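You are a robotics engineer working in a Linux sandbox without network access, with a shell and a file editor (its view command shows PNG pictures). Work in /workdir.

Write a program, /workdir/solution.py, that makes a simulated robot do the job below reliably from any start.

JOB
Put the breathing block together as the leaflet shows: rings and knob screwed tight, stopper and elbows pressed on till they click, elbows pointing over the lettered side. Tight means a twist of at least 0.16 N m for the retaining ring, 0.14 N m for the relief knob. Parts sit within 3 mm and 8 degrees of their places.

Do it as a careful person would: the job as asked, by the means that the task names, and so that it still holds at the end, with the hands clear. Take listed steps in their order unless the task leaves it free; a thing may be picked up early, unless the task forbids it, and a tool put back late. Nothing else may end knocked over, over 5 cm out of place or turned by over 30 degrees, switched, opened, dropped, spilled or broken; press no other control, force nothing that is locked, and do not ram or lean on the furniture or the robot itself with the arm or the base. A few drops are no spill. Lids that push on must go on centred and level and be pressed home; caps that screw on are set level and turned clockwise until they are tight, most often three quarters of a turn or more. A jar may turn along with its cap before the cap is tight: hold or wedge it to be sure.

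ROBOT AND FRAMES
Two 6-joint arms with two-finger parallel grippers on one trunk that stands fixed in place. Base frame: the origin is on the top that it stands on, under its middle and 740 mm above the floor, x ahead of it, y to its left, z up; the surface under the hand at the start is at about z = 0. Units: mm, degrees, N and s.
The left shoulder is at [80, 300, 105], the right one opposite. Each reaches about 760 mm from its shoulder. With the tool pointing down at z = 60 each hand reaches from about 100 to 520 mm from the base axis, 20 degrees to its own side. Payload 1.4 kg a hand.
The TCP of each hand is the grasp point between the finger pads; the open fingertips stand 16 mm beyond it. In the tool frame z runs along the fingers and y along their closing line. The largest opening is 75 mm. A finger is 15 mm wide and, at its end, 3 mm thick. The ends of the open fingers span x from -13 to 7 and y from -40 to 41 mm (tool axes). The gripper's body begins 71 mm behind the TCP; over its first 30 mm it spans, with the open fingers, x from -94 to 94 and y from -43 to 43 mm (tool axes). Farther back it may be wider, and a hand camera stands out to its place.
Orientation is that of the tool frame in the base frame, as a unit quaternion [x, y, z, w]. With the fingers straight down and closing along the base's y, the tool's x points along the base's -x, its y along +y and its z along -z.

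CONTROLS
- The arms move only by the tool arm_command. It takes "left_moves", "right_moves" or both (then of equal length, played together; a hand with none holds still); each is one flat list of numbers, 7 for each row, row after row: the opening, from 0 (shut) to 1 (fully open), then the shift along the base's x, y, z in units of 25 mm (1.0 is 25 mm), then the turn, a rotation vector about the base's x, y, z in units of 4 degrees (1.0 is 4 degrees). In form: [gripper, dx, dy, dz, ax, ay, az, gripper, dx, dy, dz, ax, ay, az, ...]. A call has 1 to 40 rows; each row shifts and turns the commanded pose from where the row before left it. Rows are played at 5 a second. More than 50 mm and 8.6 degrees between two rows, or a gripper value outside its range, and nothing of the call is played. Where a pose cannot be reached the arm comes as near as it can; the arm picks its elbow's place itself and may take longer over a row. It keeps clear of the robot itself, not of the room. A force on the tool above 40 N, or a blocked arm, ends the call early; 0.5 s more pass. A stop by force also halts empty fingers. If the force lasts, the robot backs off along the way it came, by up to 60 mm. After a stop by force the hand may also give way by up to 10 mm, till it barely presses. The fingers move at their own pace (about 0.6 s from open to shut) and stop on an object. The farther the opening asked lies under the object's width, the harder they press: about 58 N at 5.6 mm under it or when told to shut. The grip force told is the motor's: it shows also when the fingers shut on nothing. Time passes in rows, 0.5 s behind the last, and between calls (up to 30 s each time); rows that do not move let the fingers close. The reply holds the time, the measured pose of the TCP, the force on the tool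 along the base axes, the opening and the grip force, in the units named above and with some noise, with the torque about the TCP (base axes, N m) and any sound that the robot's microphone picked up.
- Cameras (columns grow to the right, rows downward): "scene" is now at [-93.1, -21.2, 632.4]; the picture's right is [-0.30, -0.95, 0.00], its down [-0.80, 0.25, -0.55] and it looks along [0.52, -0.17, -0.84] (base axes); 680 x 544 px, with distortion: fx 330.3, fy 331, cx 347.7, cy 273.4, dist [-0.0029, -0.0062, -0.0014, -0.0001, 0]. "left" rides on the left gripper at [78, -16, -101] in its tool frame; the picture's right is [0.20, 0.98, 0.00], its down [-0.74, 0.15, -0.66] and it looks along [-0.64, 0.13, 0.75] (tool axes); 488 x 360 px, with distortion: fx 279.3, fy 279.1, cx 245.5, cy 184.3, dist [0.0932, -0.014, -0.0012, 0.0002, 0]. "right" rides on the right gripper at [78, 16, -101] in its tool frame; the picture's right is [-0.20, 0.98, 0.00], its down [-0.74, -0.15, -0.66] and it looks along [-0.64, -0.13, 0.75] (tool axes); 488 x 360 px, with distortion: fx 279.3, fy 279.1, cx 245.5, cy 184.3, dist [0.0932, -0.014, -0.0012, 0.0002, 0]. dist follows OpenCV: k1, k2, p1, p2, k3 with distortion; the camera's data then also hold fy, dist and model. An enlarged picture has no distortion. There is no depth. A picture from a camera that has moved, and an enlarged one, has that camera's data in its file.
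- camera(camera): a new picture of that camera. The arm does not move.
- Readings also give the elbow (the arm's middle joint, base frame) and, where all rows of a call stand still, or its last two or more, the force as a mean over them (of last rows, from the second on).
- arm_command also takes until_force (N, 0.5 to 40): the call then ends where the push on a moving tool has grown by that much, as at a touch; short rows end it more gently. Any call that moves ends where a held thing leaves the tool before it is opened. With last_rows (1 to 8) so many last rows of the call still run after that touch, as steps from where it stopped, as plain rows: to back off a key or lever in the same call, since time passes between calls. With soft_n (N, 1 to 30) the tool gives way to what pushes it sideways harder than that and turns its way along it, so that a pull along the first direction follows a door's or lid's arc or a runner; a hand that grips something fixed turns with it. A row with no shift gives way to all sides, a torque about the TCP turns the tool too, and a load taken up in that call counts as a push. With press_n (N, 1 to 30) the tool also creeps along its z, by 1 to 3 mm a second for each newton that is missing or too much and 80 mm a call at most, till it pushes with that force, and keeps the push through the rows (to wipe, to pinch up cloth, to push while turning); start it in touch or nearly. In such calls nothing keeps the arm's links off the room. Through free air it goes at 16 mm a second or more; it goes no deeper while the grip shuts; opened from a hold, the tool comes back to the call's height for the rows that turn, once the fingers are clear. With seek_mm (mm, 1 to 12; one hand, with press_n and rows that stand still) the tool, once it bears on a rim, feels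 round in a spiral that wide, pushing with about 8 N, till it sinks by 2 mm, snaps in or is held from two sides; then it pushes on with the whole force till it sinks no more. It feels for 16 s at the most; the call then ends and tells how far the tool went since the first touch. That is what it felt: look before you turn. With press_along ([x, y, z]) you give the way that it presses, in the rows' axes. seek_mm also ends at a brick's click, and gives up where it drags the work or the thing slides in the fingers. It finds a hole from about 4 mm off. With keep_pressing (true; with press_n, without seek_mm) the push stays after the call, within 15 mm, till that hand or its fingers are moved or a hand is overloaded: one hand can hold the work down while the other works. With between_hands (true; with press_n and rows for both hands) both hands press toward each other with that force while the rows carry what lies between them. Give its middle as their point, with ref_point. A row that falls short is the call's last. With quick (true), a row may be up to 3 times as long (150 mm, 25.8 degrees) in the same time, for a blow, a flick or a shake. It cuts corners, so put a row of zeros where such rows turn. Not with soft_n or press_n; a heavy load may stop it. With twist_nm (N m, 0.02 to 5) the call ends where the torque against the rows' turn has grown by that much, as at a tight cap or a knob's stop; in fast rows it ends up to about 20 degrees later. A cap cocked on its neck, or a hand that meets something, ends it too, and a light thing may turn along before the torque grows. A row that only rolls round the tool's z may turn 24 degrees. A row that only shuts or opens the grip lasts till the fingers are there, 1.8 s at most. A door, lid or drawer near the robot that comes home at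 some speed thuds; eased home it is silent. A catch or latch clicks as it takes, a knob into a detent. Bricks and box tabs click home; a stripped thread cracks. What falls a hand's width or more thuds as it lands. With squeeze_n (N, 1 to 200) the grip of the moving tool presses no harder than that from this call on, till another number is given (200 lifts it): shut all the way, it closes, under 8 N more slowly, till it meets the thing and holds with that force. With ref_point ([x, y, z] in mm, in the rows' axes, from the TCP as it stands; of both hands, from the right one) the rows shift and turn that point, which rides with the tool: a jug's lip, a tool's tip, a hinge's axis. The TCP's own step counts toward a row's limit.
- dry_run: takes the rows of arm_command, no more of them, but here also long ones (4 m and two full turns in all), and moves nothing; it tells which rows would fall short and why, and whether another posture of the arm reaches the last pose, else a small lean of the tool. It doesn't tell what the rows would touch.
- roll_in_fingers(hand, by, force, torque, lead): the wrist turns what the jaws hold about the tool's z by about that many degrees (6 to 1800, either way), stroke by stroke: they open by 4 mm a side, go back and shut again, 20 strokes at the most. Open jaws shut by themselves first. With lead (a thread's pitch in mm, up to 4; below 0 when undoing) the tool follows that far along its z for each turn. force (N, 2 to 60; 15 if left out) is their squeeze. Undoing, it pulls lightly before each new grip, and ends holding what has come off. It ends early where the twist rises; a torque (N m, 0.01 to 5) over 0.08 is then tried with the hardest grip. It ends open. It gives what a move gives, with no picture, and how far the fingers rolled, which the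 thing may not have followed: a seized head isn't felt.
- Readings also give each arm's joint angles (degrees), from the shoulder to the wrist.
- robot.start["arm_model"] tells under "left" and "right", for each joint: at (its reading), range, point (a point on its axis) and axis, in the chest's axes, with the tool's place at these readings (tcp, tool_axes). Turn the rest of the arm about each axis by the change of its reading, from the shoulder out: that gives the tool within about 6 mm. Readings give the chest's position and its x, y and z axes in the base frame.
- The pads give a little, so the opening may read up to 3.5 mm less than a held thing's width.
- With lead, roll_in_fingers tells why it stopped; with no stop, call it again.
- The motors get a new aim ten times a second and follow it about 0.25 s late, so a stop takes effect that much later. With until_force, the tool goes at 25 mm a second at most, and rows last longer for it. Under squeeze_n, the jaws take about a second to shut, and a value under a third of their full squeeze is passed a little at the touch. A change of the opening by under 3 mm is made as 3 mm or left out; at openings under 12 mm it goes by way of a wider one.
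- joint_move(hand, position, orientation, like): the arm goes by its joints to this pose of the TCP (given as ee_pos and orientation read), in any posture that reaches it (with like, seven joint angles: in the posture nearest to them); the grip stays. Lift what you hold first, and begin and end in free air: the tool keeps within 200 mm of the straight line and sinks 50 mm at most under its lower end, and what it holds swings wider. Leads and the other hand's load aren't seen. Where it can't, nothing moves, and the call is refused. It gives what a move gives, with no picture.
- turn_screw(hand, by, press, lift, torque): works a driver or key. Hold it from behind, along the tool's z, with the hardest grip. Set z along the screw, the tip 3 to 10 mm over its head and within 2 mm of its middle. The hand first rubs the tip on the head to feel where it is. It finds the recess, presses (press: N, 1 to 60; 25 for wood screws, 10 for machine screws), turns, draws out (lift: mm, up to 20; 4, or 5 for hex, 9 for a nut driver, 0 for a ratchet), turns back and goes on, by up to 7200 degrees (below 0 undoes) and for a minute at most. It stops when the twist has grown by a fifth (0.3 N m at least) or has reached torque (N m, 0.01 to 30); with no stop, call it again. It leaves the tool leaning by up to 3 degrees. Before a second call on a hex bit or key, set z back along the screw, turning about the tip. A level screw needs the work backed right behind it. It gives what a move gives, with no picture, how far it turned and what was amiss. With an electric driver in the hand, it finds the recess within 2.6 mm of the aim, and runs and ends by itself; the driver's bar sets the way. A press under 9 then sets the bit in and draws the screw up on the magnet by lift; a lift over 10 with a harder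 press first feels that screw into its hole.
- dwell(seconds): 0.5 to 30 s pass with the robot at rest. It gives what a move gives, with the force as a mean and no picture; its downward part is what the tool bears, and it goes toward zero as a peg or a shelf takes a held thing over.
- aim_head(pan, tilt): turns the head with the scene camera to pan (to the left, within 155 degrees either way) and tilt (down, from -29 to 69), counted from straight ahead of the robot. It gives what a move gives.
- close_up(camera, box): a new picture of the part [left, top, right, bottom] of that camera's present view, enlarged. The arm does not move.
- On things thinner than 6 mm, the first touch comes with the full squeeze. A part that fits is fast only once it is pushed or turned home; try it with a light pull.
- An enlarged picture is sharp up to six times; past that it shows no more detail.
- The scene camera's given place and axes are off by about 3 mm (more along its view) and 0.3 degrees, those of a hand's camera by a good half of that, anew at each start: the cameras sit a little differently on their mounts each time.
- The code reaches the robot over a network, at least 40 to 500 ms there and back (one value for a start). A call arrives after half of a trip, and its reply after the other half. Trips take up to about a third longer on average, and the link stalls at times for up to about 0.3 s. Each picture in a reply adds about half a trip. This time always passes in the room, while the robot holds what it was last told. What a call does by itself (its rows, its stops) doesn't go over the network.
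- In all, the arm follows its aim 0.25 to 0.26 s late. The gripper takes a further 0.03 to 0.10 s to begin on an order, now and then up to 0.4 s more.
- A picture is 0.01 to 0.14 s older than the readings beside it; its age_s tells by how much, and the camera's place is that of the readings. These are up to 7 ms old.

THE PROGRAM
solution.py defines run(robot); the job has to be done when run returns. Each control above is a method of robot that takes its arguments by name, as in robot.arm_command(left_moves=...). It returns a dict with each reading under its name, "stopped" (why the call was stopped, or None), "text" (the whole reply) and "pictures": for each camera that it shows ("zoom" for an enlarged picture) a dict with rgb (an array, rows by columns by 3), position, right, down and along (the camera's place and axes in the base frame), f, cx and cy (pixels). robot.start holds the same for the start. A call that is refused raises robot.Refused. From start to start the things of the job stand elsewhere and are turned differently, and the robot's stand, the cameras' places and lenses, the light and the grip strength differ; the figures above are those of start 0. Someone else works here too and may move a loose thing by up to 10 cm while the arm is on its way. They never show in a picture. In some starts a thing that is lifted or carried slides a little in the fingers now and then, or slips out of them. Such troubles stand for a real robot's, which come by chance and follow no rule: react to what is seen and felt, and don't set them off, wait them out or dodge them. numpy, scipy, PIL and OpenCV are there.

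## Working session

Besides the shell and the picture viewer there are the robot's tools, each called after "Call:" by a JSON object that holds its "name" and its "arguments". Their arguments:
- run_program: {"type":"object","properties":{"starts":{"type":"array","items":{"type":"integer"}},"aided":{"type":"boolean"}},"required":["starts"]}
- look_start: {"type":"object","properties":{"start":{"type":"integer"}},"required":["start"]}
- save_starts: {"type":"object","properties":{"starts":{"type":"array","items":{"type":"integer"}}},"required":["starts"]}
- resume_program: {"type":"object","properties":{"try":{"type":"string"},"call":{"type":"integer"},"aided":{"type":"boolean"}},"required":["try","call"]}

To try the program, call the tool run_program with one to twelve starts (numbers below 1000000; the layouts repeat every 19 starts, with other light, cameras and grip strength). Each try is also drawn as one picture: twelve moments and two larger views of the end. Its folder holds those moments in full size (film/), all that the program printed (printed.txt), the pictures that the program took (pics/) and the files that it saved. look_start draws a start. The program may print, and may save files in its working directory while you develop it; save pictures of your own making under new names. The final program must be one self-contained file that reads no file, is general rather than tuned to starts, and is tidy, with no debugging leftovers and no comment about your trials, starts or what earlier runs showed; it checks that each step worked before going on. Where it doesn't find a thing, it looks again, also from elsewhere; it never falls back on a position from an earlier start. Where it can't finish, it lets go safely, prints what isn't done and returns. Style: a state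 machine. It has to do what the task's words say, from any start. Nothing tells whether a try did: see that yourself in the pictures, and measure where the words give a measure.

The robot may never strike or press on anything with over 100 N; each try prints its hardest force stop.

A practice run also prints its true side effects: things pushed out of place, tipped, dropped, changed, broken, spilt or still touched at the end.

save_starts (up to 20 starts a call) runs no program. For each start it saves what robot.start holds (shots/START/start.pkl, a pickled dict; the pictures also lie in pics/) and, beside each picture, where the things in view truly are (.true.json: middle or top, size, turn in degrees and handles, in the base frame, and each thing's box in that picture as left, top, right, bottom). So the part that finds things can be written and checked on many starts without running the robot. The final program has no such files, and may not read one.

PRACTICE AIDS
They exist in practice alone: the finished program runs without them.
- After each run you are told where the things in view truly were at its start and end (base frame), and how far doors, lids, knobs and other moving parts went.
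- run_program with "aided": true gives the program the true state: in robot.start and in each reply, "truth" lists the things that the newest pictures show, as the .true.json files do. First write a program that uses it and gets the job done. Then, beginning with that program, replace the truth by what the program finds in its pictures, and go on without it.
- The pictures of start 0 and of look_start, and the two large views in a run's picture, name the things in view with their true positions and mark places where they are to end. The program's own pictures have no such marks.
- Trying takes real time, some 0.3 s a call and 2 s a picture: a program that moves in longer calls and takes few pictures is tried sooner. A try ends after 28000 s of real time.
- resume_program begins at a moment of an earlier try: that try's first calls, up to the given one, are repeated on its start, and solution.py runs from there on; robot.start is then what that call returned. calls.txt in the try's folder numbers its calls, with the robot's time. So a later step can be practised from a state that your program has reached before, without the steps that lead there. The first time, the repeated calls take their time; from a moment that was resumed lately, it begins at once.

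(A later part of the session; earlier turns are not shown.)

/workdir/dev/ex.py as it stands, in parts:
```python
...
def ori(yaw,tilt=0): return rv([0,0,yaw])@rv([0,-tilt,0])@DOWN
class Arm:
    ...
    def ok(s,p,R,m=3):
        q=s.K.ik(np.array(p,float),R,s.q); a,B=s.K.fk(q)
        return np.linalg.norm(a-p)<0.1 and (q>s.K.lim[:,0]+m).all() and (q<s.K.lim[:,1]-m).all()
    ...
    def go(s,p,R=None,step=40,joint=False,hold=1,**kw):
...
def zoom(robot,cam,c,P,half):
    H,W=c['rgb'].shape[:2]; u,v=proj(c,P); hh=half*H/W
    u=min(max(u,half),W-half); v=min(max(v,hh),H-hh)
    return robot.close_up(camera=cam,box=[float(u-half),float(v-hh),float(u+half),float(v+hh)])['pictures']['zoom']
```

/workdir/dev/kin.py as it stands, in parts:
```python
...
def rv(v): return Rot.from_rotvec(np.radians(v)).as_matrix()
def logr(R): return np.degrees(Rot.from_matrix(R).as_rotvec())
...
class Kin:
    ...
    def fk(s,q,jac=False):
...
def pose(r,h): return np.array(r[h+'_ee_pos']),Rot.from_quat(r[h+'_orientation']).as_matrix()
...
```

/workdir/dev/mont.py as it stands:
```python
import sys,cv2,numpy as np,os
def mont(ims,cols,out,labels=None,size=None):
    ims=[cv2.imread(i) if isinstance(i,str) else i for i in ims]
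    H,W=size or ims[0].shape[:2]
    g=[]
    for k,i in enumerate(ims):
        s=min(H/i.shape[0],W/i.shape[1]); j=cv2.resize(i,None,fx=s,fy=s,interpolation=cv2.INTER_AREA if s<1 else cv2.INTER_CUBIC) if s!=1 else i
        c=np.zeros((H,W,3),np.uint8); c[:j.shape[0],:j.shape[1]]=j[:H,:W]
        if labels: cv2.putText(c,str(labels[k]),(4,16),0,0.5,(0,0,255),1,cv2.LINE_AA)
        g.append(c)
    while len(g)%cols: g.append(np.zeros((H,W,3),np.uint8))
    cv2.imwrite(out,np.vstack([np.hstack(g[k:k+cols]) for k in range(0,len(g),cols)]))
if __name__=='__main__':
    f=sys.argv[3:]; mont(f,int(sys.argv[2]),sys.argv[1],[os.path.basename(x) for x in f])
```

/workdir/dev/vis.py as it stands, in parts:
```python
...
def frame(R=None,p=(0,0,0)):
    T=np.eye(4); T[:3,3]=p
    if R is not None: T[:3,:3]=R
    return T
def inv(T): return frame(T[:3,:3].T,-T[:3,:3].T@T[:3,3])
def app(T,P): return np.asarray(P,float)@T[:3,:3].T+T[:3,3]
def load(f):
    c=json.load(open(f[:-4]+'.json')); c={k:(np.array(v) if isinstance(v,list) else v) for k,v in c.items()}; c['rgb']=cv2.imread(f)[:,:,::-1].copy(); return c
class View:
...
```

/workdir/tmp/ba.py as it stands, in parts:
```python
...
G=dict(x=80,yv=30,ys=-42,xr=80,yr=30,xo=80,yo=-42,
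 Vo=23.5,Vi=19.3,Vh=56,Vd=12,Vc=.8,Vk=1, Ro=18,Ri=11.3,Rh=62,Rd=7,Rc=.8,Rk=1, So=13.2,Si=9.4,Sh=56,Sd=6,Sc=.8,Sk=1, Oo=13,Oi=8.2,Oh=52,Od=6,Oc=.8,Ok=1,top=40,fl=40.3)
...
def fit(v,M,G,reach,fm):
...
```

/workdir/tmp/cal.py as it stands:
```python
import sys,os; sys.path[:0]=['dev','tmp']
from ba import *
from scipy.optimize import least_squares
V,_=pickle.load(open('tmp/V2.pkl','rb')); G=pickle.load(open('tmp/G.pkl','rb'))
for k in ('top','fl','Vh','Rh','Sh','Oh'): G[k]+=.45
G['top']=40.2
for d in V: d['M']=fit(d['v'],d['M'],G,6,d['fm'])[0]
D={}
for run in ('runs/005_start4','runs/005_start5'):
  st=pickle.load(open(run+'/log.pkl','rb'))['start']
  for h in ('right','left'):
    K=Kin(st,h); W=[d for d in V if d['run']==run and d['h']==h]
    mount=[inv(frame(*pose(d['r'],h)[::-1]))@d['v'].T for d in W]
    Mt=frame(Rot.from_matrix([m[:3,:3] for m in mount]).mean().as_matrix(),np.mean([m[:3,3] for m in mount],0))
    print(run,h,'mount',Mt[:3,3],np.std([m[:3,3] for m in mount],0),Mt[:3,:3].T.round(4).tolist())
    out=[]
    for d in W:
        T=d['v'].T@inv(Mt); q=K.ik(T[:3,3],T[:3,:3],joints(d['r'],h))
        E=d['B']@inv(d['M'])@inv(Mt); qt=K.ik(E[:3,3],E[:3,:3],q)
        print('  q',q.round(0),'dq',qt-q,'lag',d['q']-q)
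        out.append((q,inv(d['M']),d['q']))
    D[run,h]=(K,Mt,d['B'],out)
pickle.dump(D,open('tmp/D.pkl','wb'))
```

```bash
cd /workdir; python3 - <<'EOF'
import re
s=open('tmp/cal.py').read()
s=s.replace("""for k in ('top','fl','Vh','Rh','Sh','Oh'): G[k]+=.45
G['top']=40.2
for d in V: d['M']=fit(d['v'],d['M'],G,6,d['fm'])[0]""","""G.update(x=82,xr=82,xo=82,yv=30,yr=30,ys=-42,yo=-42,top=40.2,fl=40.25,Vh=56,Sh=54,Oh=50,Rh=62,Vo=23.1,Vi=18.9,Vd=11.9,Vc=.8,Vk=1.2,Ro=17.1,Ri=10.95,Rd=6.85,Rc=.9,Rk=1.2,So=13.5,Si=9.5,Sd=5.9,Sc=1,Sk=1.2,Oo=13,Oi=8.5,Od=5.9,Oc=.8,Ok=1.2)
pickle.dump(G,open('tmp/G2.pkl','wb'))
for d in V:
    c=app(d['M'],[0,-5,50]); M=d['M'].copy(); M[:3,3]+=c*.025; M[:3,3]+=M[:3,:3]@[0,1,0]
    d['M'],s=fit(d['v'],M,G,6,d['fm'])[:2]
    if d['h']=='scene': E=d['B']@inv(d['M']); print(s,E[:3,3]-d['v'].T[:3,3],logr(E[:3,:3]@d['v'].T[:3,:3].T))""")
open('tmp/cal.py','w').write(s)
EOF
python3 tmp/cal.py | sed 's/  */ /g' | grep -v mount | cut -c1-100| awk 'NR<=2 || NR%2==0';  python3 tmp/cal2.py | sed 's/  */ /g'
```

```text
0.5803857946756015 [-1.97 -2.76 0.8 ] [-0.12 -0.12 0.18]
0.5683417423203049 [-0.3 -2.74 -3.32] [ 0.08 -0.24 0.17]
 q [51. 28. 71. 83. 91. 57.] dq [-2.36 2.37 -2.6 4.72 1.1 0.35] lag [ 0.04 0.19 -0.22 0.52 -0.33 -0.
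 q [54. 11. 90. 73. 95. 3.] dq [-3.11 2.1 -1.27 3.62 0.64 -0.35] lag [-0.06 -0.18 0.09 -0.51 -0.3 -0
 q [48. 25. 74. 79. 85. 50.] dq [-2.5 2.72 -3.12 5.42 0.98 0.31] lag [ 0.11 0.57 -0.53 0.09 -0.52 -0
 q [54. 16. 85. 72. 96. 15.] dq [-3.05 2.07 -1.48 3.86 0.52 -0.16] lag [ 0.27 -0.19 -0.02 -0.38 0.55
 q [ 42. -3. 109. 58. 84. -21.] dq [-2.89 2.9 -1.63 3.44 0.02 -0.47] lag [-0.14 -0. -0.05 -0.35 -0.4
 q [49. 19. 81. 81. 92. 17.] dq [-2.82 2.63 -2.51 4.2 0.87 -0.02] lag [ 0.07 -0.02 -0.2 0.47 0.4 0.7
 q [48. 15. 87. 75. 91. 6.] dq [-2.91 2.63 -2.27 4.02 0.71 -0.06] lag [ 0.08 -0.14 0.16 0.26 0.35 0.
 q [52. 17. 82. 78. 86. 72.] dq [-3.1 2.03 -1.64 4.46 0.52 -0.33] lag [ 0.24 0.43 -0.31 0.33 0.37 0.
 q [ 47. 26. 75. 79. 85. -59.] dq [-0.61 1.6 -1.42 1.42 0.46 1.38] lag [ 0.16 -0.18 0.02 -0.37 0.55 
 q [ 38. 27. 68. 83. 83. -69.] dq [-0.22 1.99 -2.19 1.8 0.53 1.57] lag [ 0.05 0.54 -0.72 0.67 -0.29 
 q [ 42. 8. 95. 69. 79. -50.] dq [-0.36 1.59 -1.24 1.41 0.81 1.35] lag [ 0.14 0.04 -0.18 -0.29 -0.18
 q [ 50. 26. 76. 78. 90. -35.] dq [-0.62 1.46 -1.28 1.45 0.53 1.29] lag [-0.06 0.42 -0.54 0.18 0.32 
 q [57. 27. 67. 81. 95. 63.] dq [ 1.12 -1.01 2.16 -2.41 1.52 2.93] lag [-0.01 0.28 0.11 -0.01 -0.24 
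 q [65. 23. 74. 84. 97. 54.] dq [ 1.06 -0.78 2.01 -2.49 1.27 2.99] lag [ 0.19 0.35 -0.33 0.51 0.43 0
 q [54. 25. 77. 76. 90. 37.] dq [ 0.69 -1.11 2.35 -2.68 1.2 2.75] lag [ 0.06 -0.15 -0.17 -0.06 0.34 
 q [ 56. 24. 77. 76. 96. -71.] dq [ 0.81 -0.25 0.88 -1.74 0.59 2.48] lag [-0.07 0.4 -0.57 0.62 -0.21
 q [ 49. 22. 79. 77. 86. -72.] dq [ 0.39 -0.23 0.73 -1.65 0.43 2.37] lag [ 0.01 0.18 -0.27 0.53 0.22
 q [ 50. 21. 82. 71. 88. -39.] dq [ 0.72 -0.83 1.75 -2.46 0.75 2.37] lag [ 0.07 -0.48 0.53 -0.55 -0.
 q [ 37. 18. 83. 74. 80. -58.] dq [ 0.31 -0.84 1.73 -2.51 0.07 1.92] lag [-0.14 -0.21 0.04 -0.18 -0.
 q [61. 24. 75. 80. 97. 55.] dq [ 0.91 -1.07 2.34 -2.61 1.21 2.9 ] lag [ 0.3 0.09 0.17 -0.45 0.67 -0
 q [ 45. 20. 83. 77. 84. -59.] dq [ 0.44 -0.85 1.2 -1.62 0.4 2.59] lag [ 0.09 -0.26 0.38 -0.67 0.61 
 q [ 36. 21. 76. 81. 84. -70.] dq [ 0.61 -0.83 1.13 -1.54 0.58 2.58] lag [-0.09 -0.25 0.3 -0.02 -0.4
 q [ 40. 3. 101. 69. 79. -50.] dq [ 0.89 -0.97 0.98 -1.36 0.93 2.92] lag [-0.11 -0.31 0.32 -0.58 -0.
 q [ 49. 20. 84. 76. 90. -35.] dq [ 0.61 -0.74 0.99 -1.36 0.47 2.66] lag [-0.03 0.13 -0.03 -0.47 0.6
('runs/005_start4', 'right')
 rms [0.76 0.72 0.86 0.23 0.15 0.16] off [-2.39 0.76 0.22 3.53 0.36 0.75] mount [-1.81 -0.57 -0.31 0.26 -0.02 1.86] B [-3.76 -3.83 -2.28] g b 
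 g rms [0.76 0.79 0.55 0.26 0.18 0.16] off [-2.4 2.56 -3.8 4.32 0.32 0.7 ] mount [-2.17 -0.67 1.77 0.33 -0.21 1.77] B [-2.26 -2.11 -2.15] g [ 0. -0.19 0.69 0.53 -1.26 -0.35] b 
 b rms [0.45 0.52 0.84 0.27 0.14 0.13] off [-2.3 0.98 -0.45 4. 0.31 0.85] mount [-1.7 -0.43 1.41 0.31 -0.03 2.02] B [-3.25 -3.18 -2.52] g b [-0.12 -0.09 0.04 -0.17 0.09 0. ]
 gb rms [0.48 0.61 0.5 0.27 0.19 0.13] off [-2.3 2.59 -4.56 4.41 0.31 0.82] mount [-2.33 -0.45 1.83 0.34 -0.26 1.97] B [-1.88 -1.62 -2.45] g [ 0. -0.17 0.84 -0.43 -1.79 -0.11] b [-0.13 -0.06 0.04 -0.18 0.07 0. ]
('runs/005_start4', 'left')
 rms [0.55 0.47 0.38 0.1 0.1 0.1 ] off [-0.58 0.34 0.82 0.46 0.38 0.41] mount [-2.83 2.18 -1.94 -0.17 0.15 -1.52] B [-0.42 0.37 0.6 ] g b 
 g rms [0.52 0.46 0.37 0.09 0.07 0.1 ] off [-0.58 0.07 -1.59 0.79 0.38 0.4 ] mount [-2.37 2.18 -0.23 -0.16 0.25 -1.51] B [-0.49 0.45 0.59] g [ 0. 0.04 0.52 -0.2 1.47 0.04] b 
 b rms [0.51 0.44 0.38 0.11 0.11 0.07] off [-0.58 0.46 0.49 0.68 0.36 0.43] mount [-2.75 2.09 -1.22 -0.18 0.15 -1.56] B [-0.26 0.16 0.67] g b [ 0.01 -0.07 -0.08 -0.06 0.05 0.05]
 gb rms [0.47 0.42 0.37 0.12 0.07 0.07] off [-0.58 0.14 -1.12 0.92 0.36 0.42] mount [-2.32 2.14 0.18 -0.17 0.26 -1.53] B [-0.37 0.3 0.62] g [ 0. 0.04 0.34 -0.32 1.44 0.06] b [ 0.01 -0.07 -0.08 -0.06 0.06 0.04]
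('runs/005_start5', 'right')
 rms [0.45 0.43 0.68 0.16 0.11 0.17] off [ 0.85 -0.23 1.65 -2.52 0.91 0.67] mount [ 0.04 -0.22 -2.56 -0.02 -0.54 1.55] B [0.62 0.7 0.46] g b 
 g rms [0.45 0.41 0.64 0.16 0.1 0.17] off [ 0.85 -0.56 4.02 -2.94 0.92 0.66] mount [-0.11 -0.22 -4.22 -0.05 -0.56 1.56] B [0.23 0.19 0.46] g [ 0. 0.03 -0.45 -0.26 -0.28 0.14] b 
 b rms [0.42 0.41 0.67 0.16 0.13 0.16] off [ 0.85 -0.2 1.72 -2.63 0.89 0.65] mount [ 0.13 -0.27 -3.04 -0.01 -0.52 1.53] B [0.7 0.79 0.5 ] g b [-0.02 0. 0.02 0.03 0.06 0.02]
 gb rms [0.42 0.39 0.63 0.17 0.12 0.16] off [ 0.85 -0.63 3.86 -2.98 0.91 0.65] mount [ 0.04 -0.27 -4.35 -0.04 -0.52 1.53] B [0.33 0.3 0.5 ] g [ 0. 0.05 -0.42 -0.26 -0.11 0.2 ] b [-0.02 -0.02 0. 0.01 0.06 0.02]
('runs/005_start5', 'left')
 rms [0.26 0.35 0.6 0.11 0.12 0.07] off [ 0.63 -0.59 1.51 -1.93 0.46 0.7 ] mount [-0.35 -0.09 -3.08 -0.19 -0.04 -1.55] B [ 0.65 -0.63 -0.47] g b 
 g rms [0.27 0.33 0.46 0.14 0.07 0.07] off [ 0.63 -1.46 1.28 -1.95 0.46 0.67] mount [-0.07 -0. -2.49 -0.16 0.08 -1.51] B [ 0.25 -0.16 -0.54] g [ 0. 0.11 0.09 -0.3 0.95 0.07] b 
 b rms [0.2 0.25 0.58 0.08 0.07 0.02] off [ 0.68 -0.53 1.29 -1.72 0.5 0.63] mount [-0.1 0.25 -2.32 -0.2 -0.11 -1.48] B [ 0.66 -0.6 -0.64] g b [-0.13 0.03 -0.02 -0.03 -0.11 -0.03]
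 gb rms [0.23 0.23 0.45 0.11 0.05 0.03] off [ 0.68 -1.31 1.48 -1.83 0.49 0.61] mount [ 0.01 0.3 -2.2 -0.18 -0.01 -1.46] B [ 0.33 -0.22 -0.68] g [-0. 0.1 -0. -0.42 0.56 0.14] b [-0.12 0.01 0.03 -0.04 -0.1 -0.03]
```

```bash
cd /workdir; ls dev tmp; cat > tmp/cal3.py <<'EOF'
import sys,os; sys.path[:0]=['dev','tmp']
from ex import *
from vis import *
from scipy.optimize import least_squares
D=pickle.load(open('tmp/D.pkl','rb'))
for key,(K,Mt,B,out) in D.items():
  print(key)
  qm=np.mean([o[0] for o in out],0)
  for use in ('l','lb','t','tb','ltb'):
    def res(x,full=False):
        Bm=frame(None,[x[12],x[13],0]+B[:3,3])@frame(rv([0,0,x[14]])@B[:3,:3]); e=[]
        if 't' in use: Bm=frame(None,K.P[0])@frame(rv([x[27],x[28],0]),x[29:32])@frame(None,-K.P[0])@Bm
        for q,E,qc in out:
            qq=q+x[:6]+('l' in use)*x[15:21]*(q-qm)/57.3+('b' in use)*x[21:27]*np.tanh((qc-q)/np.array([.1,.2,.2,.3,.3,.3]))
            p,R=K.fk(qq); T=frame(R,p)@frame(rv(x[9:12]),x[6:9]); Tm=Bm@E@inv(Mt)
            e.append(np.r_[Tm[:3,3]-T[:3,3],logr(Tm[:3,:3]@T[:3,:3].T)])
        e=np.array(e)
        if full: return e
        return np.r_[(e/[.2,.2,.2,.1,.1,.1]).ravel(),x[:6]/2,x[6:9]/3,x[9:12]/3,x[12:14]/.3,x[14]/.3,x[15:21]/2,x[21:27]/.5,x[27:29]/1,x[29:32]/3]
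    x=least_squares(res,np.zeros(32)).x; e=res(x,True)
    print(' ',use,'rms',e.std(0),'off',x[:6],'mount',x[6:12],'B',x[12:15],'l',x[15:21] if 'l' in use else '','b',x[21:27] if 'b' in use else '', x[27:] if 't' in use else '')
EOF
python3 tmp/cal3.py | sed 's/  */ /g'
```

```text
dev:
__pycache__
ex.py
kin.py
mont.py
vis.py

tmp:
D.pkl
G.pkl
G2.pkl
V.pkl
V2.pkl
ba.py
ba2.py
ba3.py
cal.py
cal2.py
m.png
m2.png
ov.py
ov0.png
ov1.png
ov2.png
ov3.png
rect.py
('runs/005_start4', 'right')
 l rms [0.52 0.67 0.5 0.26 0.2 0.19] off [-2.38 1.85 0.22 2.49 0.37 0.55] mount [-1.22 -0.86 -6.71 0.28 -0.06 1.89] B [-1.03 -0.7 -2.1 ] l [-2.08 -1.63 0.14 0.62 1.33 -0.11] b 
 lb rms [0.32 0.46 0.47 0.27 0.16 0.16] off [-2.29 1.92 -0.22 2.87 0.4 0.69] mount [-1.2 -0.57 -5.24 0.23 -0.06 1.99] B [-0.9 -0.51 -2.31] l [-1.9 -1.02 0.81 2.14 1.09 -0.07] b [-0.12 -0.09 -0.07 -0.22 0.03 -0.07] 
 t rms [0.57 0.5 0.43 0.21 0.15 0.14] off [-0.93 -0.05 1.38 3.98 0.04 0.6 ] mount [-1.33 -0.75 -2.91 0.18 -0.03 1.93] B [-0.17 -0.03 -0.75] l b [ -0.28 0.76 -17.23 -2.67 6.83]
 tb rms [0.33 0.35 0.35 0.22 0.13 0.12] off [-0.61 0.16 0.58 4.51 0.17 0.75] mount [-1.24 -0.52 -1.46 0.23 -0.04 2.1 ] B [-0.17 -0.01 -0.82] l b [-0.13 -0.09 -0.04 -0.15 0.03 -0.01] [ -0.37 0.61 -17.3 -1.3 7.31]
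 ltb rms [0.26 0.37 0.32 0.21 0.12 0.11] off [-0.63 -0.05 1.47 3.98 0.24 0.72] mount [-1.08 -0.62 -4.19 0.22 -0.03 2.1 ] B [-0.18 -0.03 -0.8 ] l [-0.39 -0.21 -0.66 -0.39 -0.14 0.03] b [-0.13 -0.1 -0.04 -0.12 0.03 -0.04] [ -0.52 0.66 -18.09 -2.7 8.3 ]
('runs/005_start4', 'left')
 l rms [0.43 0.37 0.37 0.06 0.1 0.05] off [-0.52 0.65 0.25 0.77 0.42 0.09] mount [-1.86 2.06 -1.36 -0.15 0.05 -1.78] B [-0.08 -0.02 0.48] l [-1.3 -0.21 -0.11 -0.61 -0.7 -0.11] b 
 lb rms [0.4 0.38 0.34 0.06 0.09 0.06] off [-0.49 0.68 0.48 0.55 0.46 0.03] mount [-1.71 2.21 -2.4 -0.15 0.02 -1.76] B [-0.09 0.01 0.38] l [-1.64 -0.51 -0.41 -0.96 -0.43 -0.14] b [-0.02 -0.03 0.02 0.01 -0.1 -0.02] 
 t rms [0.48 0.39 0.29 0.11 0.1 0.09] off [-0.26 -0.23 1.53 -0.06 -0. 0.14] mount [-2.65 1.9 -1.15 -0.13 0.06 -1.77] B [-0.04 -0.02 0.26] l b [-0.61 0.02 -3.58 -1.72 -3.28]
 tb rms [0.43 0.4 0.26 0.1 0.1 0.06] off [-0.18 -0.33 0.79 0.4 -0.06 0.23] mount [-2.72 1.7 -1.11 -0.15 0.02 -1.82] B [-0.03 -0.03 0.32] l b [ 0.01 -0.08 -0.11 -0.05 0.05 0.05] [-0.94 -0.2 -3.45 -3.1 -1.94]
 ltb rms [0.35 0.39 0.14 0.07 0.08 0.05] off [-0.29 0.72 0.87 0.49 0.05 0.09] mount [-2. 2.01 -1.37 -0.12 0.05 -1.75] B [-0.04 -0.01 0.22] l [-1.2 -0.25 -0.5 -1.08 -0.75 -0.09] b [-0.01 -0.07 -0.04 -0. -0.09 -0.01] [ 0.04 0.58 -3.63 -0.8 -0.4 ]
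('runs/005_start5', 'right')
 l rms [0.47 0.4 0.62 0.16 0.1 0.15] off [ 0.84 -0.43 2.66 -3.36 0.93 0.63] mount [ 0.08 -0.19 -5.79 -0.05 -0.51 1.56] B [0.1 0.02 0.48] l [-0.24 -0.38 -0.74 0.06 0.11 0.07] b 
 lb rms [0.45 0.36 0.59 0.16 0.12 0.14] off [ 0.84 -0.45 2.6 -3.28 0.9 0.58] mount [ 0.14 -0.27 -5.43 -0.05 -0.5 1.51] B [ 0.09 -0.02 0.57] l [-0.12 -0.27 -0.81 -0.11 -0.12 0.08] b [-0.02 -0.03 -0. 0.01 0.08 -0.01] 
 t rms [0.38 0.39 0.41 0.14 0.1 0.13] off [ 0.18 0.42 1.6 -2.46 0.03 0.56] mount [-0.06 -0.23 -2.94 -0.09 -0.46 1.45] B [ 0.01 -0. 0.08] l b [-0.04 1.16 1.21 -0.41 1.18]
 tb rms [0.36 0.33 0.32 0.16 0.11 0.11] off [ 0.1 0.48 1.26 -2.38 -0.06 0.53] mount [ 0. -0.25 -3.15 -0.09 -0.48 1.38] B [0.02 0. 0.1 ] l b [-0.05 -0.06 -0.01 0. 0.04 0. ] [0.17 1.1 2.11 0.37 1.16]
 ltb rms [0.37 0.31 0.25 0.14 0.11 0.1 ] off [ 0.08 0.78 2.52 -3.01 -0.06 0.49] mount [ 0.07 -0.34 -2.65 -0.1 -0.46 1.37] B [ 0. -0.02 0.12] l [-0.1 0.03 -0.49 -0.21 -1.32 0.06] b [-0.03 -0.07 -0.02 0. 0.05 -0.02] [-0.59 1.66 0.34 -2.37 -0.67]
('runs/005_start5', 'left')
 l rms [0.25 0.32 0.45 0.11 0.07 0.07] off [ 0.64 -0.84 1.58 -1.78 0.5 0.67] mount [-0.34 0.01 -2. -0.16 -0.09 -1.53] B [ 0.09 0.03 -0.53] l [-0.11 0.07 -0.74 -1.37 -0.99 0.01] b 
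 lb rms [0.19 0.19 0.44 0.08 0.04 0.03] off [ 0.67 -0.84 1.45 -1.67 0.5 0.6 ] mount [-0.37 0.22 -1.46 -0.17 -0.1 -1.52] B [ 0.1 0.03 -0.61] l [ 0.38 0.06 -0.77 -1.35 -0.61 0.05] b [-0.14 0.02 0.03 -0.04 -0.06 -0.03] 
 t rms [0.25 0.36 0.29 0.09 0.08 0.08] off [ 0.06 -0.68 1.21 -2.14 0.01 0.63] mount [-0.82 0.04 -3.6 -0.08 -0.09 -1.44] B [ 0.04 -0.02 -0.12] l b [-0.77 -0.02 3.93 -1.71 -0.92]
 tb rms [0.11 0.21 0.16 0.07 0.07 0.05] off [-0.06 -0.15 0.96 -2.13 -0.05 0.49] mount [-0.71 0.36 -3.49 -0.07 -0.04 -1.37] B [ 0.05 -0.02 -0.18] l b [-0.14 -0.09 -0.02 -0.03 -0.04 -0.03] [-0.53 0.28 5.13 -1.73 -0.95]
 ltb rms [0.11 0.19 0.13 0.08 0.04 0.05] off [-0.04 -0.44 1.12 -1.64 -0.05 0.54] mount [-0.78 0.22 -1.42 -0.06 -0.07 -1.37] B [ 0.03 0. -0.15] l [ 0.39 0.36 -0.24 -0.99 -0.82 0.06] b [-0.13 -0.1 -0.03 -0. -0.03 -0.02] [-0.29 0.52 2.87 0.17 -0.15]
```

```bash
cd /workdir; cat > solution.py <<'EOF'
import sys; sys.path.insert(0,'/workdir/dev')
from ex import *
def run(robot):
    sc=robot.start['pictures']['scene']
    log={'start':robot.start,'views':[]}
    h='left'; A=Arm(robot,h)
    # tool held so that the scene camera sees it square on from the side, from behind and from the front
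    cam=np.array(sc['position'])
    for p,yaw,tilt,g in (([230,60,130],60,0,1),([230,60,130],60,0,0),([230,60,130],-50,0,0),([230,60,130],-50,0,1),([230,60,130],-140,0,1),([330,0,230],-50,75,1),([330,0,230],-50,75,0),([330,0,230],0,75,0.3),([330,0,230],-100,75,0.3)):
        R=ori(yaw,tilt); A.g=g
        if not A.ok(np.array(p,float),R): print('no',p,yaw,tilt); continue
        r=A.go(p,R,joint=True,hold=4)
        z=zoom(robot,'scene',sc,np.array(p)+R@[0,0,-60],75)
        c=robot.camera(camera=h)['pictures'][h]
        log['views'].append((r,z,c))
    pickle.dump(log,open('log.pkl','wb'))
EOF
```

```text
(no output)
```

Call:
{"name": "run_program", "arguments": {"starts": [4]}}

```text
start 4: the program ran to its end; ended at 37 s after 27 calls; force stops 0; side effects: none; picture: runs/007_start4/film.png
truly, at the start (base frame, mm): breathing block middle [314.0, -6.0, 31.0], turned -6.0 degrees; valve seat middle [279.0, 212.0, 29.0], turned -92.0 degrees; valve disc middle [453.0, 282.0, 14.0], turned 74.0 degrees; valve dome middle [295.0, 398.0, 27.0], turned 120.0 degrees; flow sensor middle [330.0, 123.0, 8.0], turned -12.0 degrees; valve seat middle [269.0, -248.0, 29.0], turned -91.0 degrees; valve disc middle [286.0, -340.0, 14.0], turned -68.0 degrees; valve dome middle [350.0, -222.0, 27.0], turned -113.0 degrees; flow sensor middle [287.0, -385.0, 22.0], turned -92.0 degrees; relief poppet middle [406.0, 200.0, 24.0], turned -91.0 degrees; relief spring middle [443.0, 326.0, 23.0], turned -29.0 degrees; retaining ring middle [360.0, 271.0, 16.0], turned 103.0 degrees; hose elbow middle [435.0, 388.0, 27.0], turned 113.0 degrees; retaining ring middle [345.0, -335.0, 16.0], turned -91.0 degrees; hose elbow middle [332.0, -442.0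, 27.0], turned -38.0 degrees; relief knob middle [436.0, -250.0, 24.0], turned -128.0 degrees
truly, at the end (base frame, mm): breathing block middle [314.0, -6.0, 31.0], turned -6.0 degrees; valve seat middle [279.0, 212.0, 29.0], turned -92.0 degrees; valve disc middle [453.0, 282.0, 14.0], turned 74.0 degrees; valve dome middle [295.0, 398.0, 27.0], turned 120.0 degrees; flow sensor middle [330.0, 123.0, 8.0], turned -12.0 degrees; valve seat middle [269.0, -248.0, 29.0], turned -91.0 degrees; valve disc middle [286.0, -340.0, 14.0], turned -68.0 degrees; valve dome middle [350.0, -222.0, 27.0], turned -113.0 degrees; flow sensor middle [287.0, -385.0, 22.0], turned -92.0 degrees; relief poppet middle [406.0, 200.0, 24.0], turned -91.0 degrees; relief spring middle [443.0, 326.0, 23.0], turned -29.0 degrees; retaining ring middle [360.0, 271.0, 16.0], turned 103.0 degrees; hose elbow middle [435.0, 388.0, 27.0], turned 113.0 degrees; retaining ring middle [345.0, -335.0, 16.0], turned -91.0 degrees; hose elbow middle [332.0, -442.0, 27.0], turned -38.0 degrees; relief knob middle [436.0, -250.0, 24.0], turned -128.0 degrees
```

```bash
cd /workdir; d=$(ls -d runs/* | tail -1); cat $d/printed.txt; python3 dev/mont.py tmp/m.png 3 $d/pics/*zoom.png
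```

```text
(no output)
```

View /workdir/tmp/m.png

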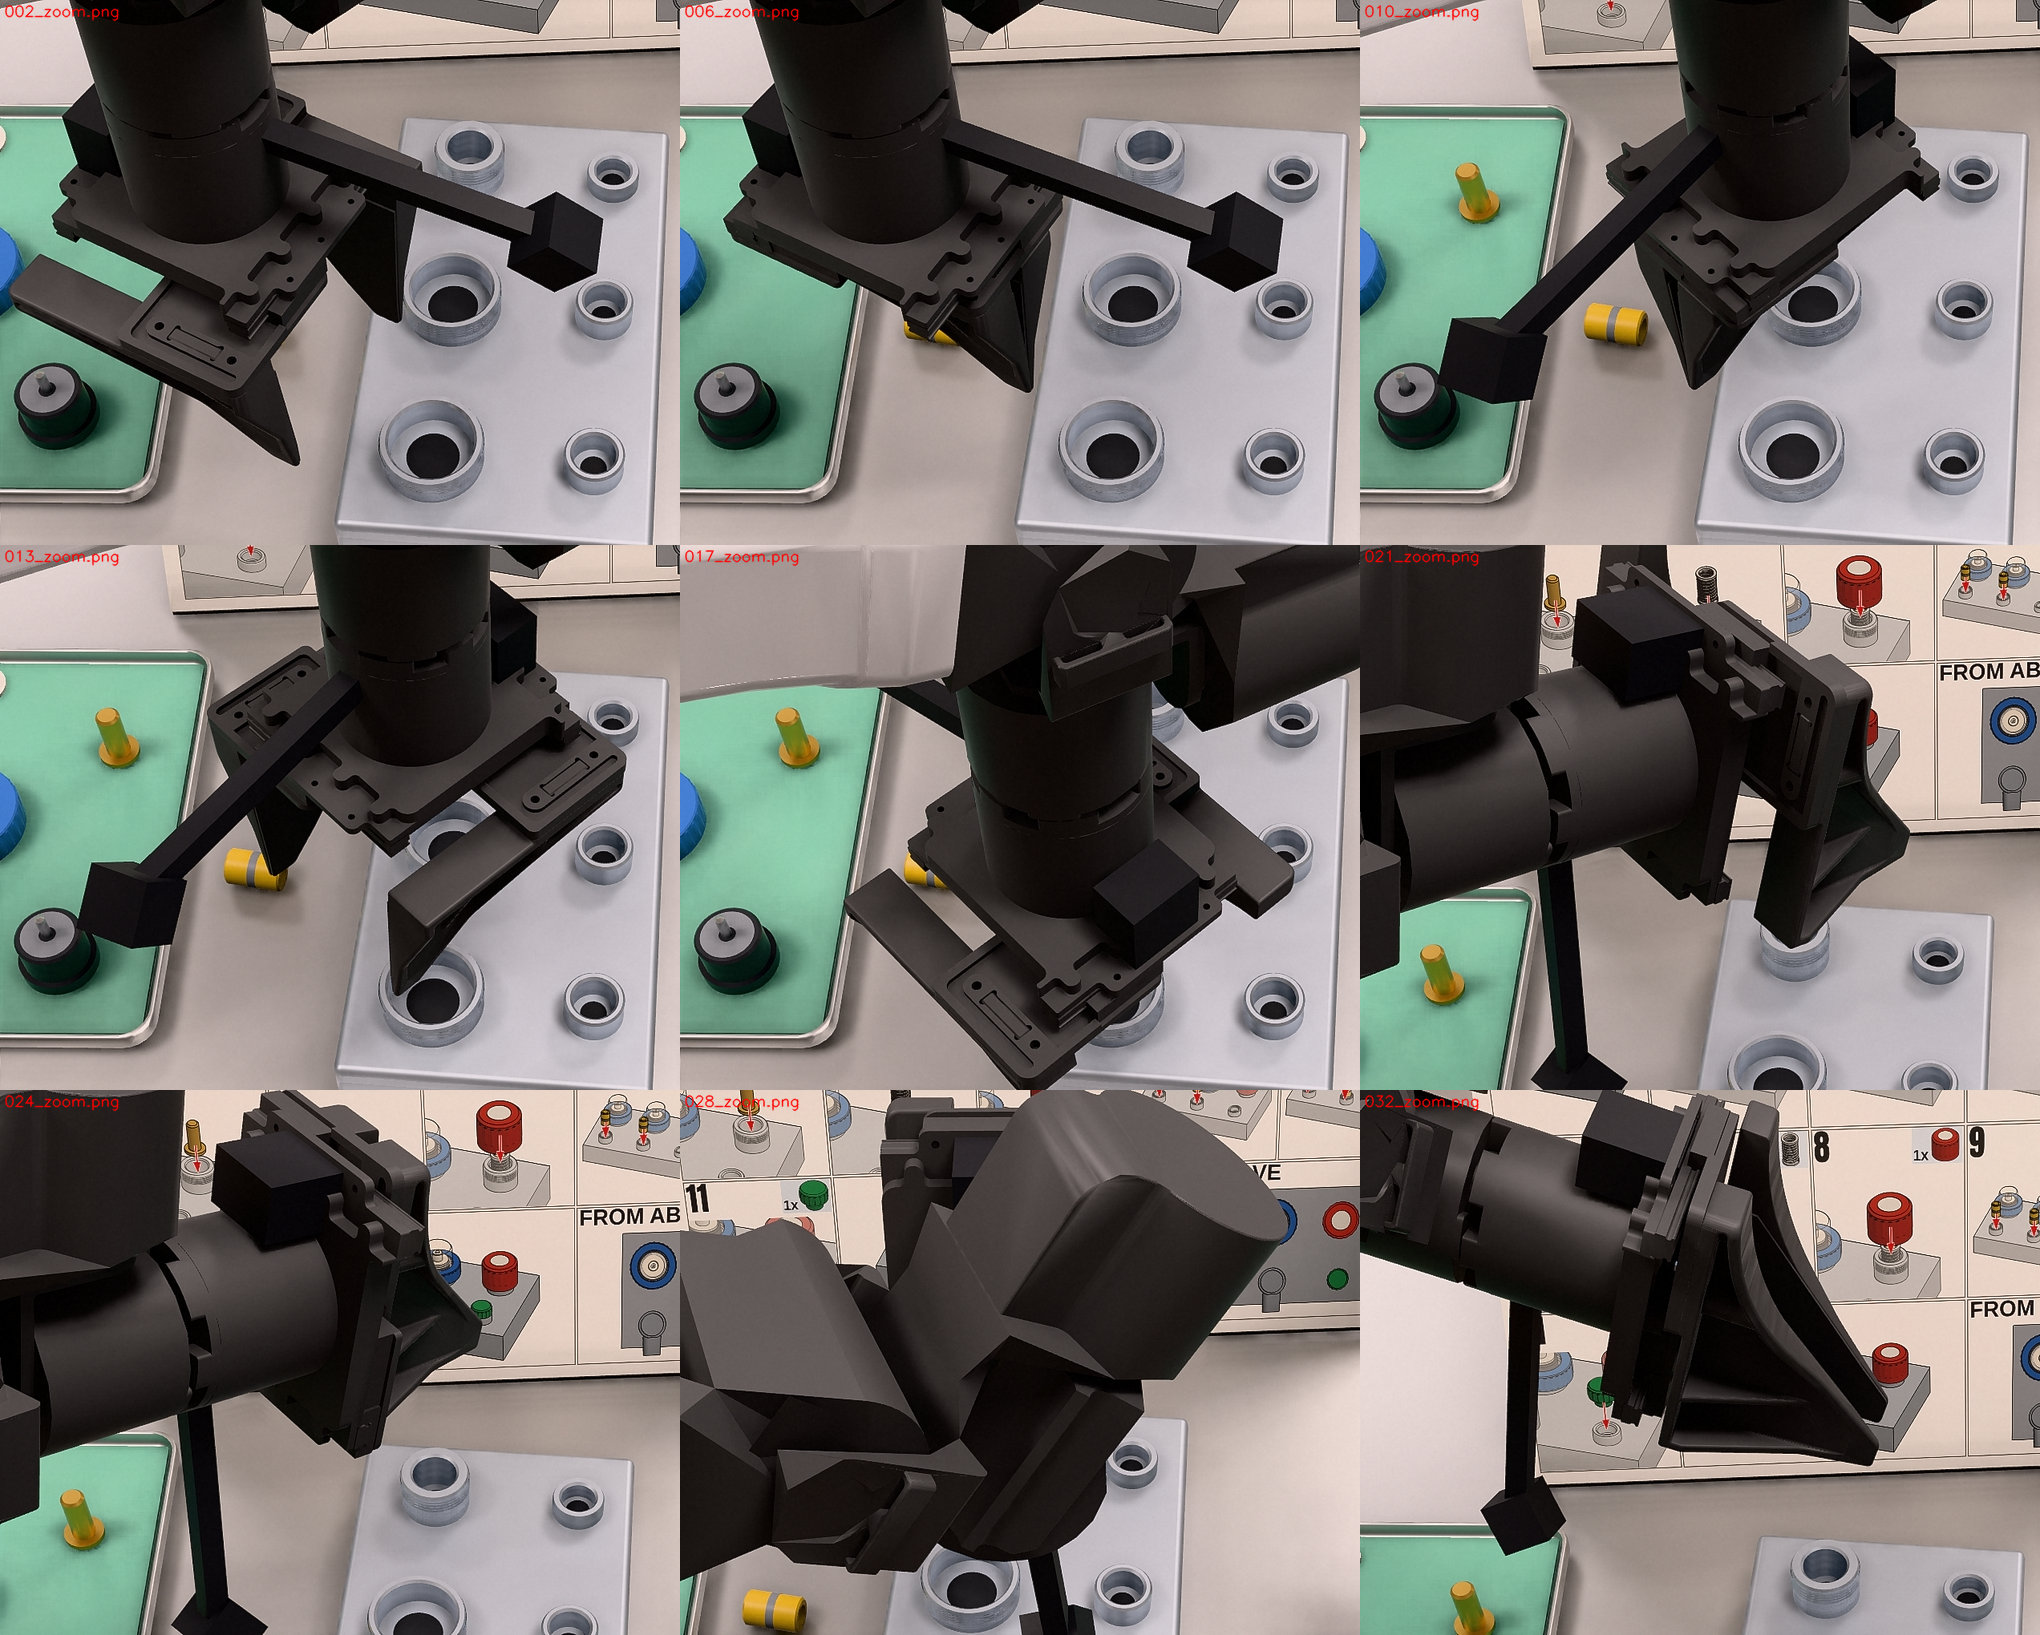

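```bash
cd /workdir; cat > tmp/fing.py <<'EOF'
import sys; sys.path[:0]=['dev','tmp']
from ex import *
from vis import *
from mont import mont
L=pickle.load(open('runs/007_start4/log.pkl','rb'))
print([r['left_grip_width'] for r,z,c in L['views']])
ims=[]
for k in (3,7,2,0):
    r,z,c=L['views'][k]; im=c['rgb'][:,:,::-1]; im=(255*(im/255.)**.5).astype(np.uint8)
    im=cv2.resize(im,None,fx=2,fy=2,interpolation=cv2.INTER_CUBIC)
    for u in range(0,488,50): cv2.line(im,(2*u,0),(2*u,8),(0,0,255)); cv2.putText(im,str(u),(2*u,20),0,.4,(0,0,255))
    for u in range(0,360,50): cv2.line(im,(0,2*u),(8,2*u),(0,0,255)); cv2.putText(im,str(u),(10,2*u+4),0,.4,(0,0,255))
    ims.append(im)
mont(ims,2,'tmp/m.png')
EOF
python3 tmp/fing.py
```

```text
[74.9, 0.0, 0.0, 74.9, 74.9, 74.9, 0.0, 22.0, 22.0]
```

View /workdir/tmp/m.png

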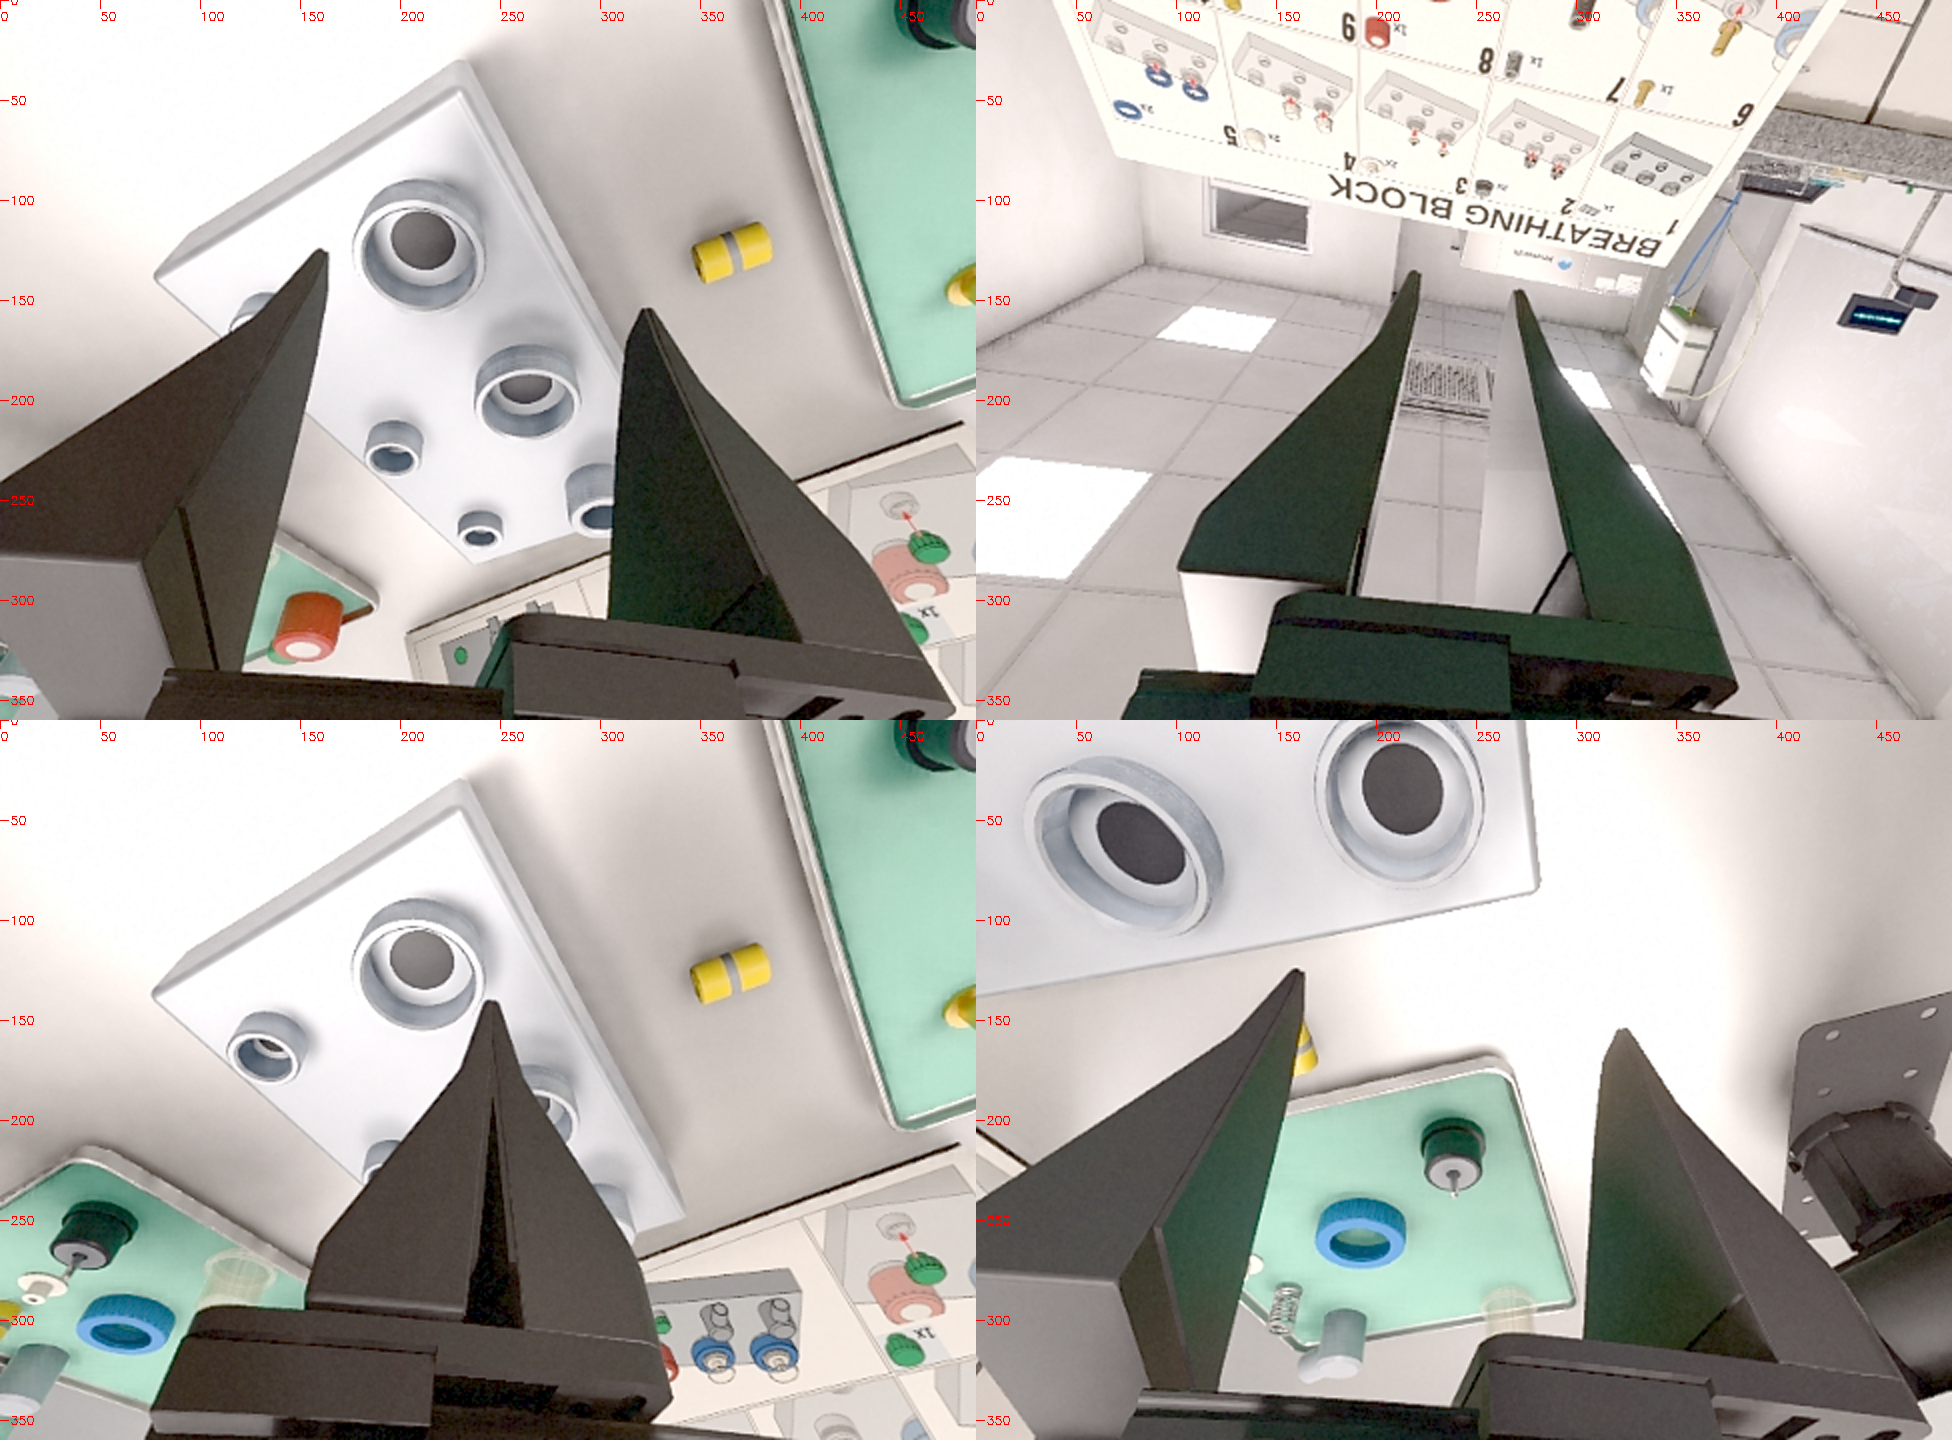

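```bash
cd /workdir; cat > tmp/fing2.py <<'EOF'
import sys; sys.path[:0]=['dev','tmp']
from ex import *
from vis import *
L=pickle.load(open('runs/007_start4/log.pkl','rb'))
r,z,c=L['views'][3]; v=View(c); Mt=inv(frame(*pose(r,'left')[::-1]))@v.T
def ray(u,w):
    x=cv2.undistortPoints(np.array([[[u,w]]],float),np.array([[v.f[0],0,v.c[0]],[0,v.f[1],v.c[1]],[0,0,1]]),v.dist)[0,0]
    d=Mt[:3,:3]@[*x,1]; return d/np.linalg.norm(d)
def tri(obs):
    A=np.zeros((3,3));b=np.zeros(3)
    for (u,w),y in obs:
        d=ray(u,w); P=np.eye(3)-np.outer(d,d); A+=P; b+=P@(Mt[:3,3]-[0,y,0])
    return np.linalg.solve(A,b)
print('tipL',tri([((161.5,124.5),-37.5),((219.5,135),-11),((244,140),0)]))
print('tipR',tri([((323.5,154),37.5),((271.5,144.5),11),((247,140),0)]))
print('padtopL',tri([((90,253),-37.5),((193,264),-11)]))
print('padtopR',tri([((384,286),37.5),((297,276),11)]))
print('base in',tri([((69,280),-37.5),((184,291),-11),((232,295),0)]))
print('base out',tri([((102,285),-11),((153,290),0)]))
print('kink2',tri([((110,260),-11),((160,261),0)]))
print('kink',tri([((134,168),-37.5),((199,173),-11),((228,177),0)]))
print('kinkR',tri([((351,193),37.5),((292,184),11),((263,180),0)]))
print('tipfar',tri([((313,173),37.5),((265,165),11)]))
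def onp(u,w,y):
    d=ray(u,w); return Mt[:3,3]+d*(y-Mt[1,3])/d[1]
for n,a,y in (('L tip',(163,126),-37.5),('L tipfar',(164,143),-37.5),('L far',(150,215),-38),('L far2',(121,334),-39),('L padtop',(90,253),-39),('L padtop2',(108,334),-39),('R tip',(321,155),37.5),('R tipfar',(313,173),37.5),('R far',(307,235),38),('R far2',(304,308),39),('R padtop',(384,286),39),('R padtop2',(355,314),39)):
    print(n,onp(*a,y+1.0))
EOF
python3 tmp/fing2.py
```

```text
tipL [ 8.49 -3.66 12.37]
tipR [ 9.03 -1.8  11.52]
padtopL [  7.98  -6.36 -55.77]
padtopR [  9.23   1.41 -56.29]
base in [ 10.68  -6.84 -65.  ]
base out [ 13.03 -25.29 -66.73]
kink2 [ 16.26 -25.05 -61.78]
kink [ 1.78 -9.38 -9.86]
kinkR [  7.8    5.23 -13.74]
tipfar [-7.43  0.07 17.28]
L tip [ 19.41 -36.5   -6.24]
L tipfar [ 10.41 -36.5   -4.13]
L far [ -9.92 -37.   -24.99]
L far2 [-35.05 -38.   -58.49]
L padtop [ 23.14 -38.   -65.38]
L padtop2 [-16.5  -38.   -65.54]
R tip [ 2.81 38.5  19.93]
R tipfar [-8.89 38.5  19.29]
R far [-31.62  39.    -5.45]
R far2 [-53.3   40.   -33.84]
R padtop [  8.01  40.   -55.22]
R padtop2 [-11.25  40.   -55.06]
```

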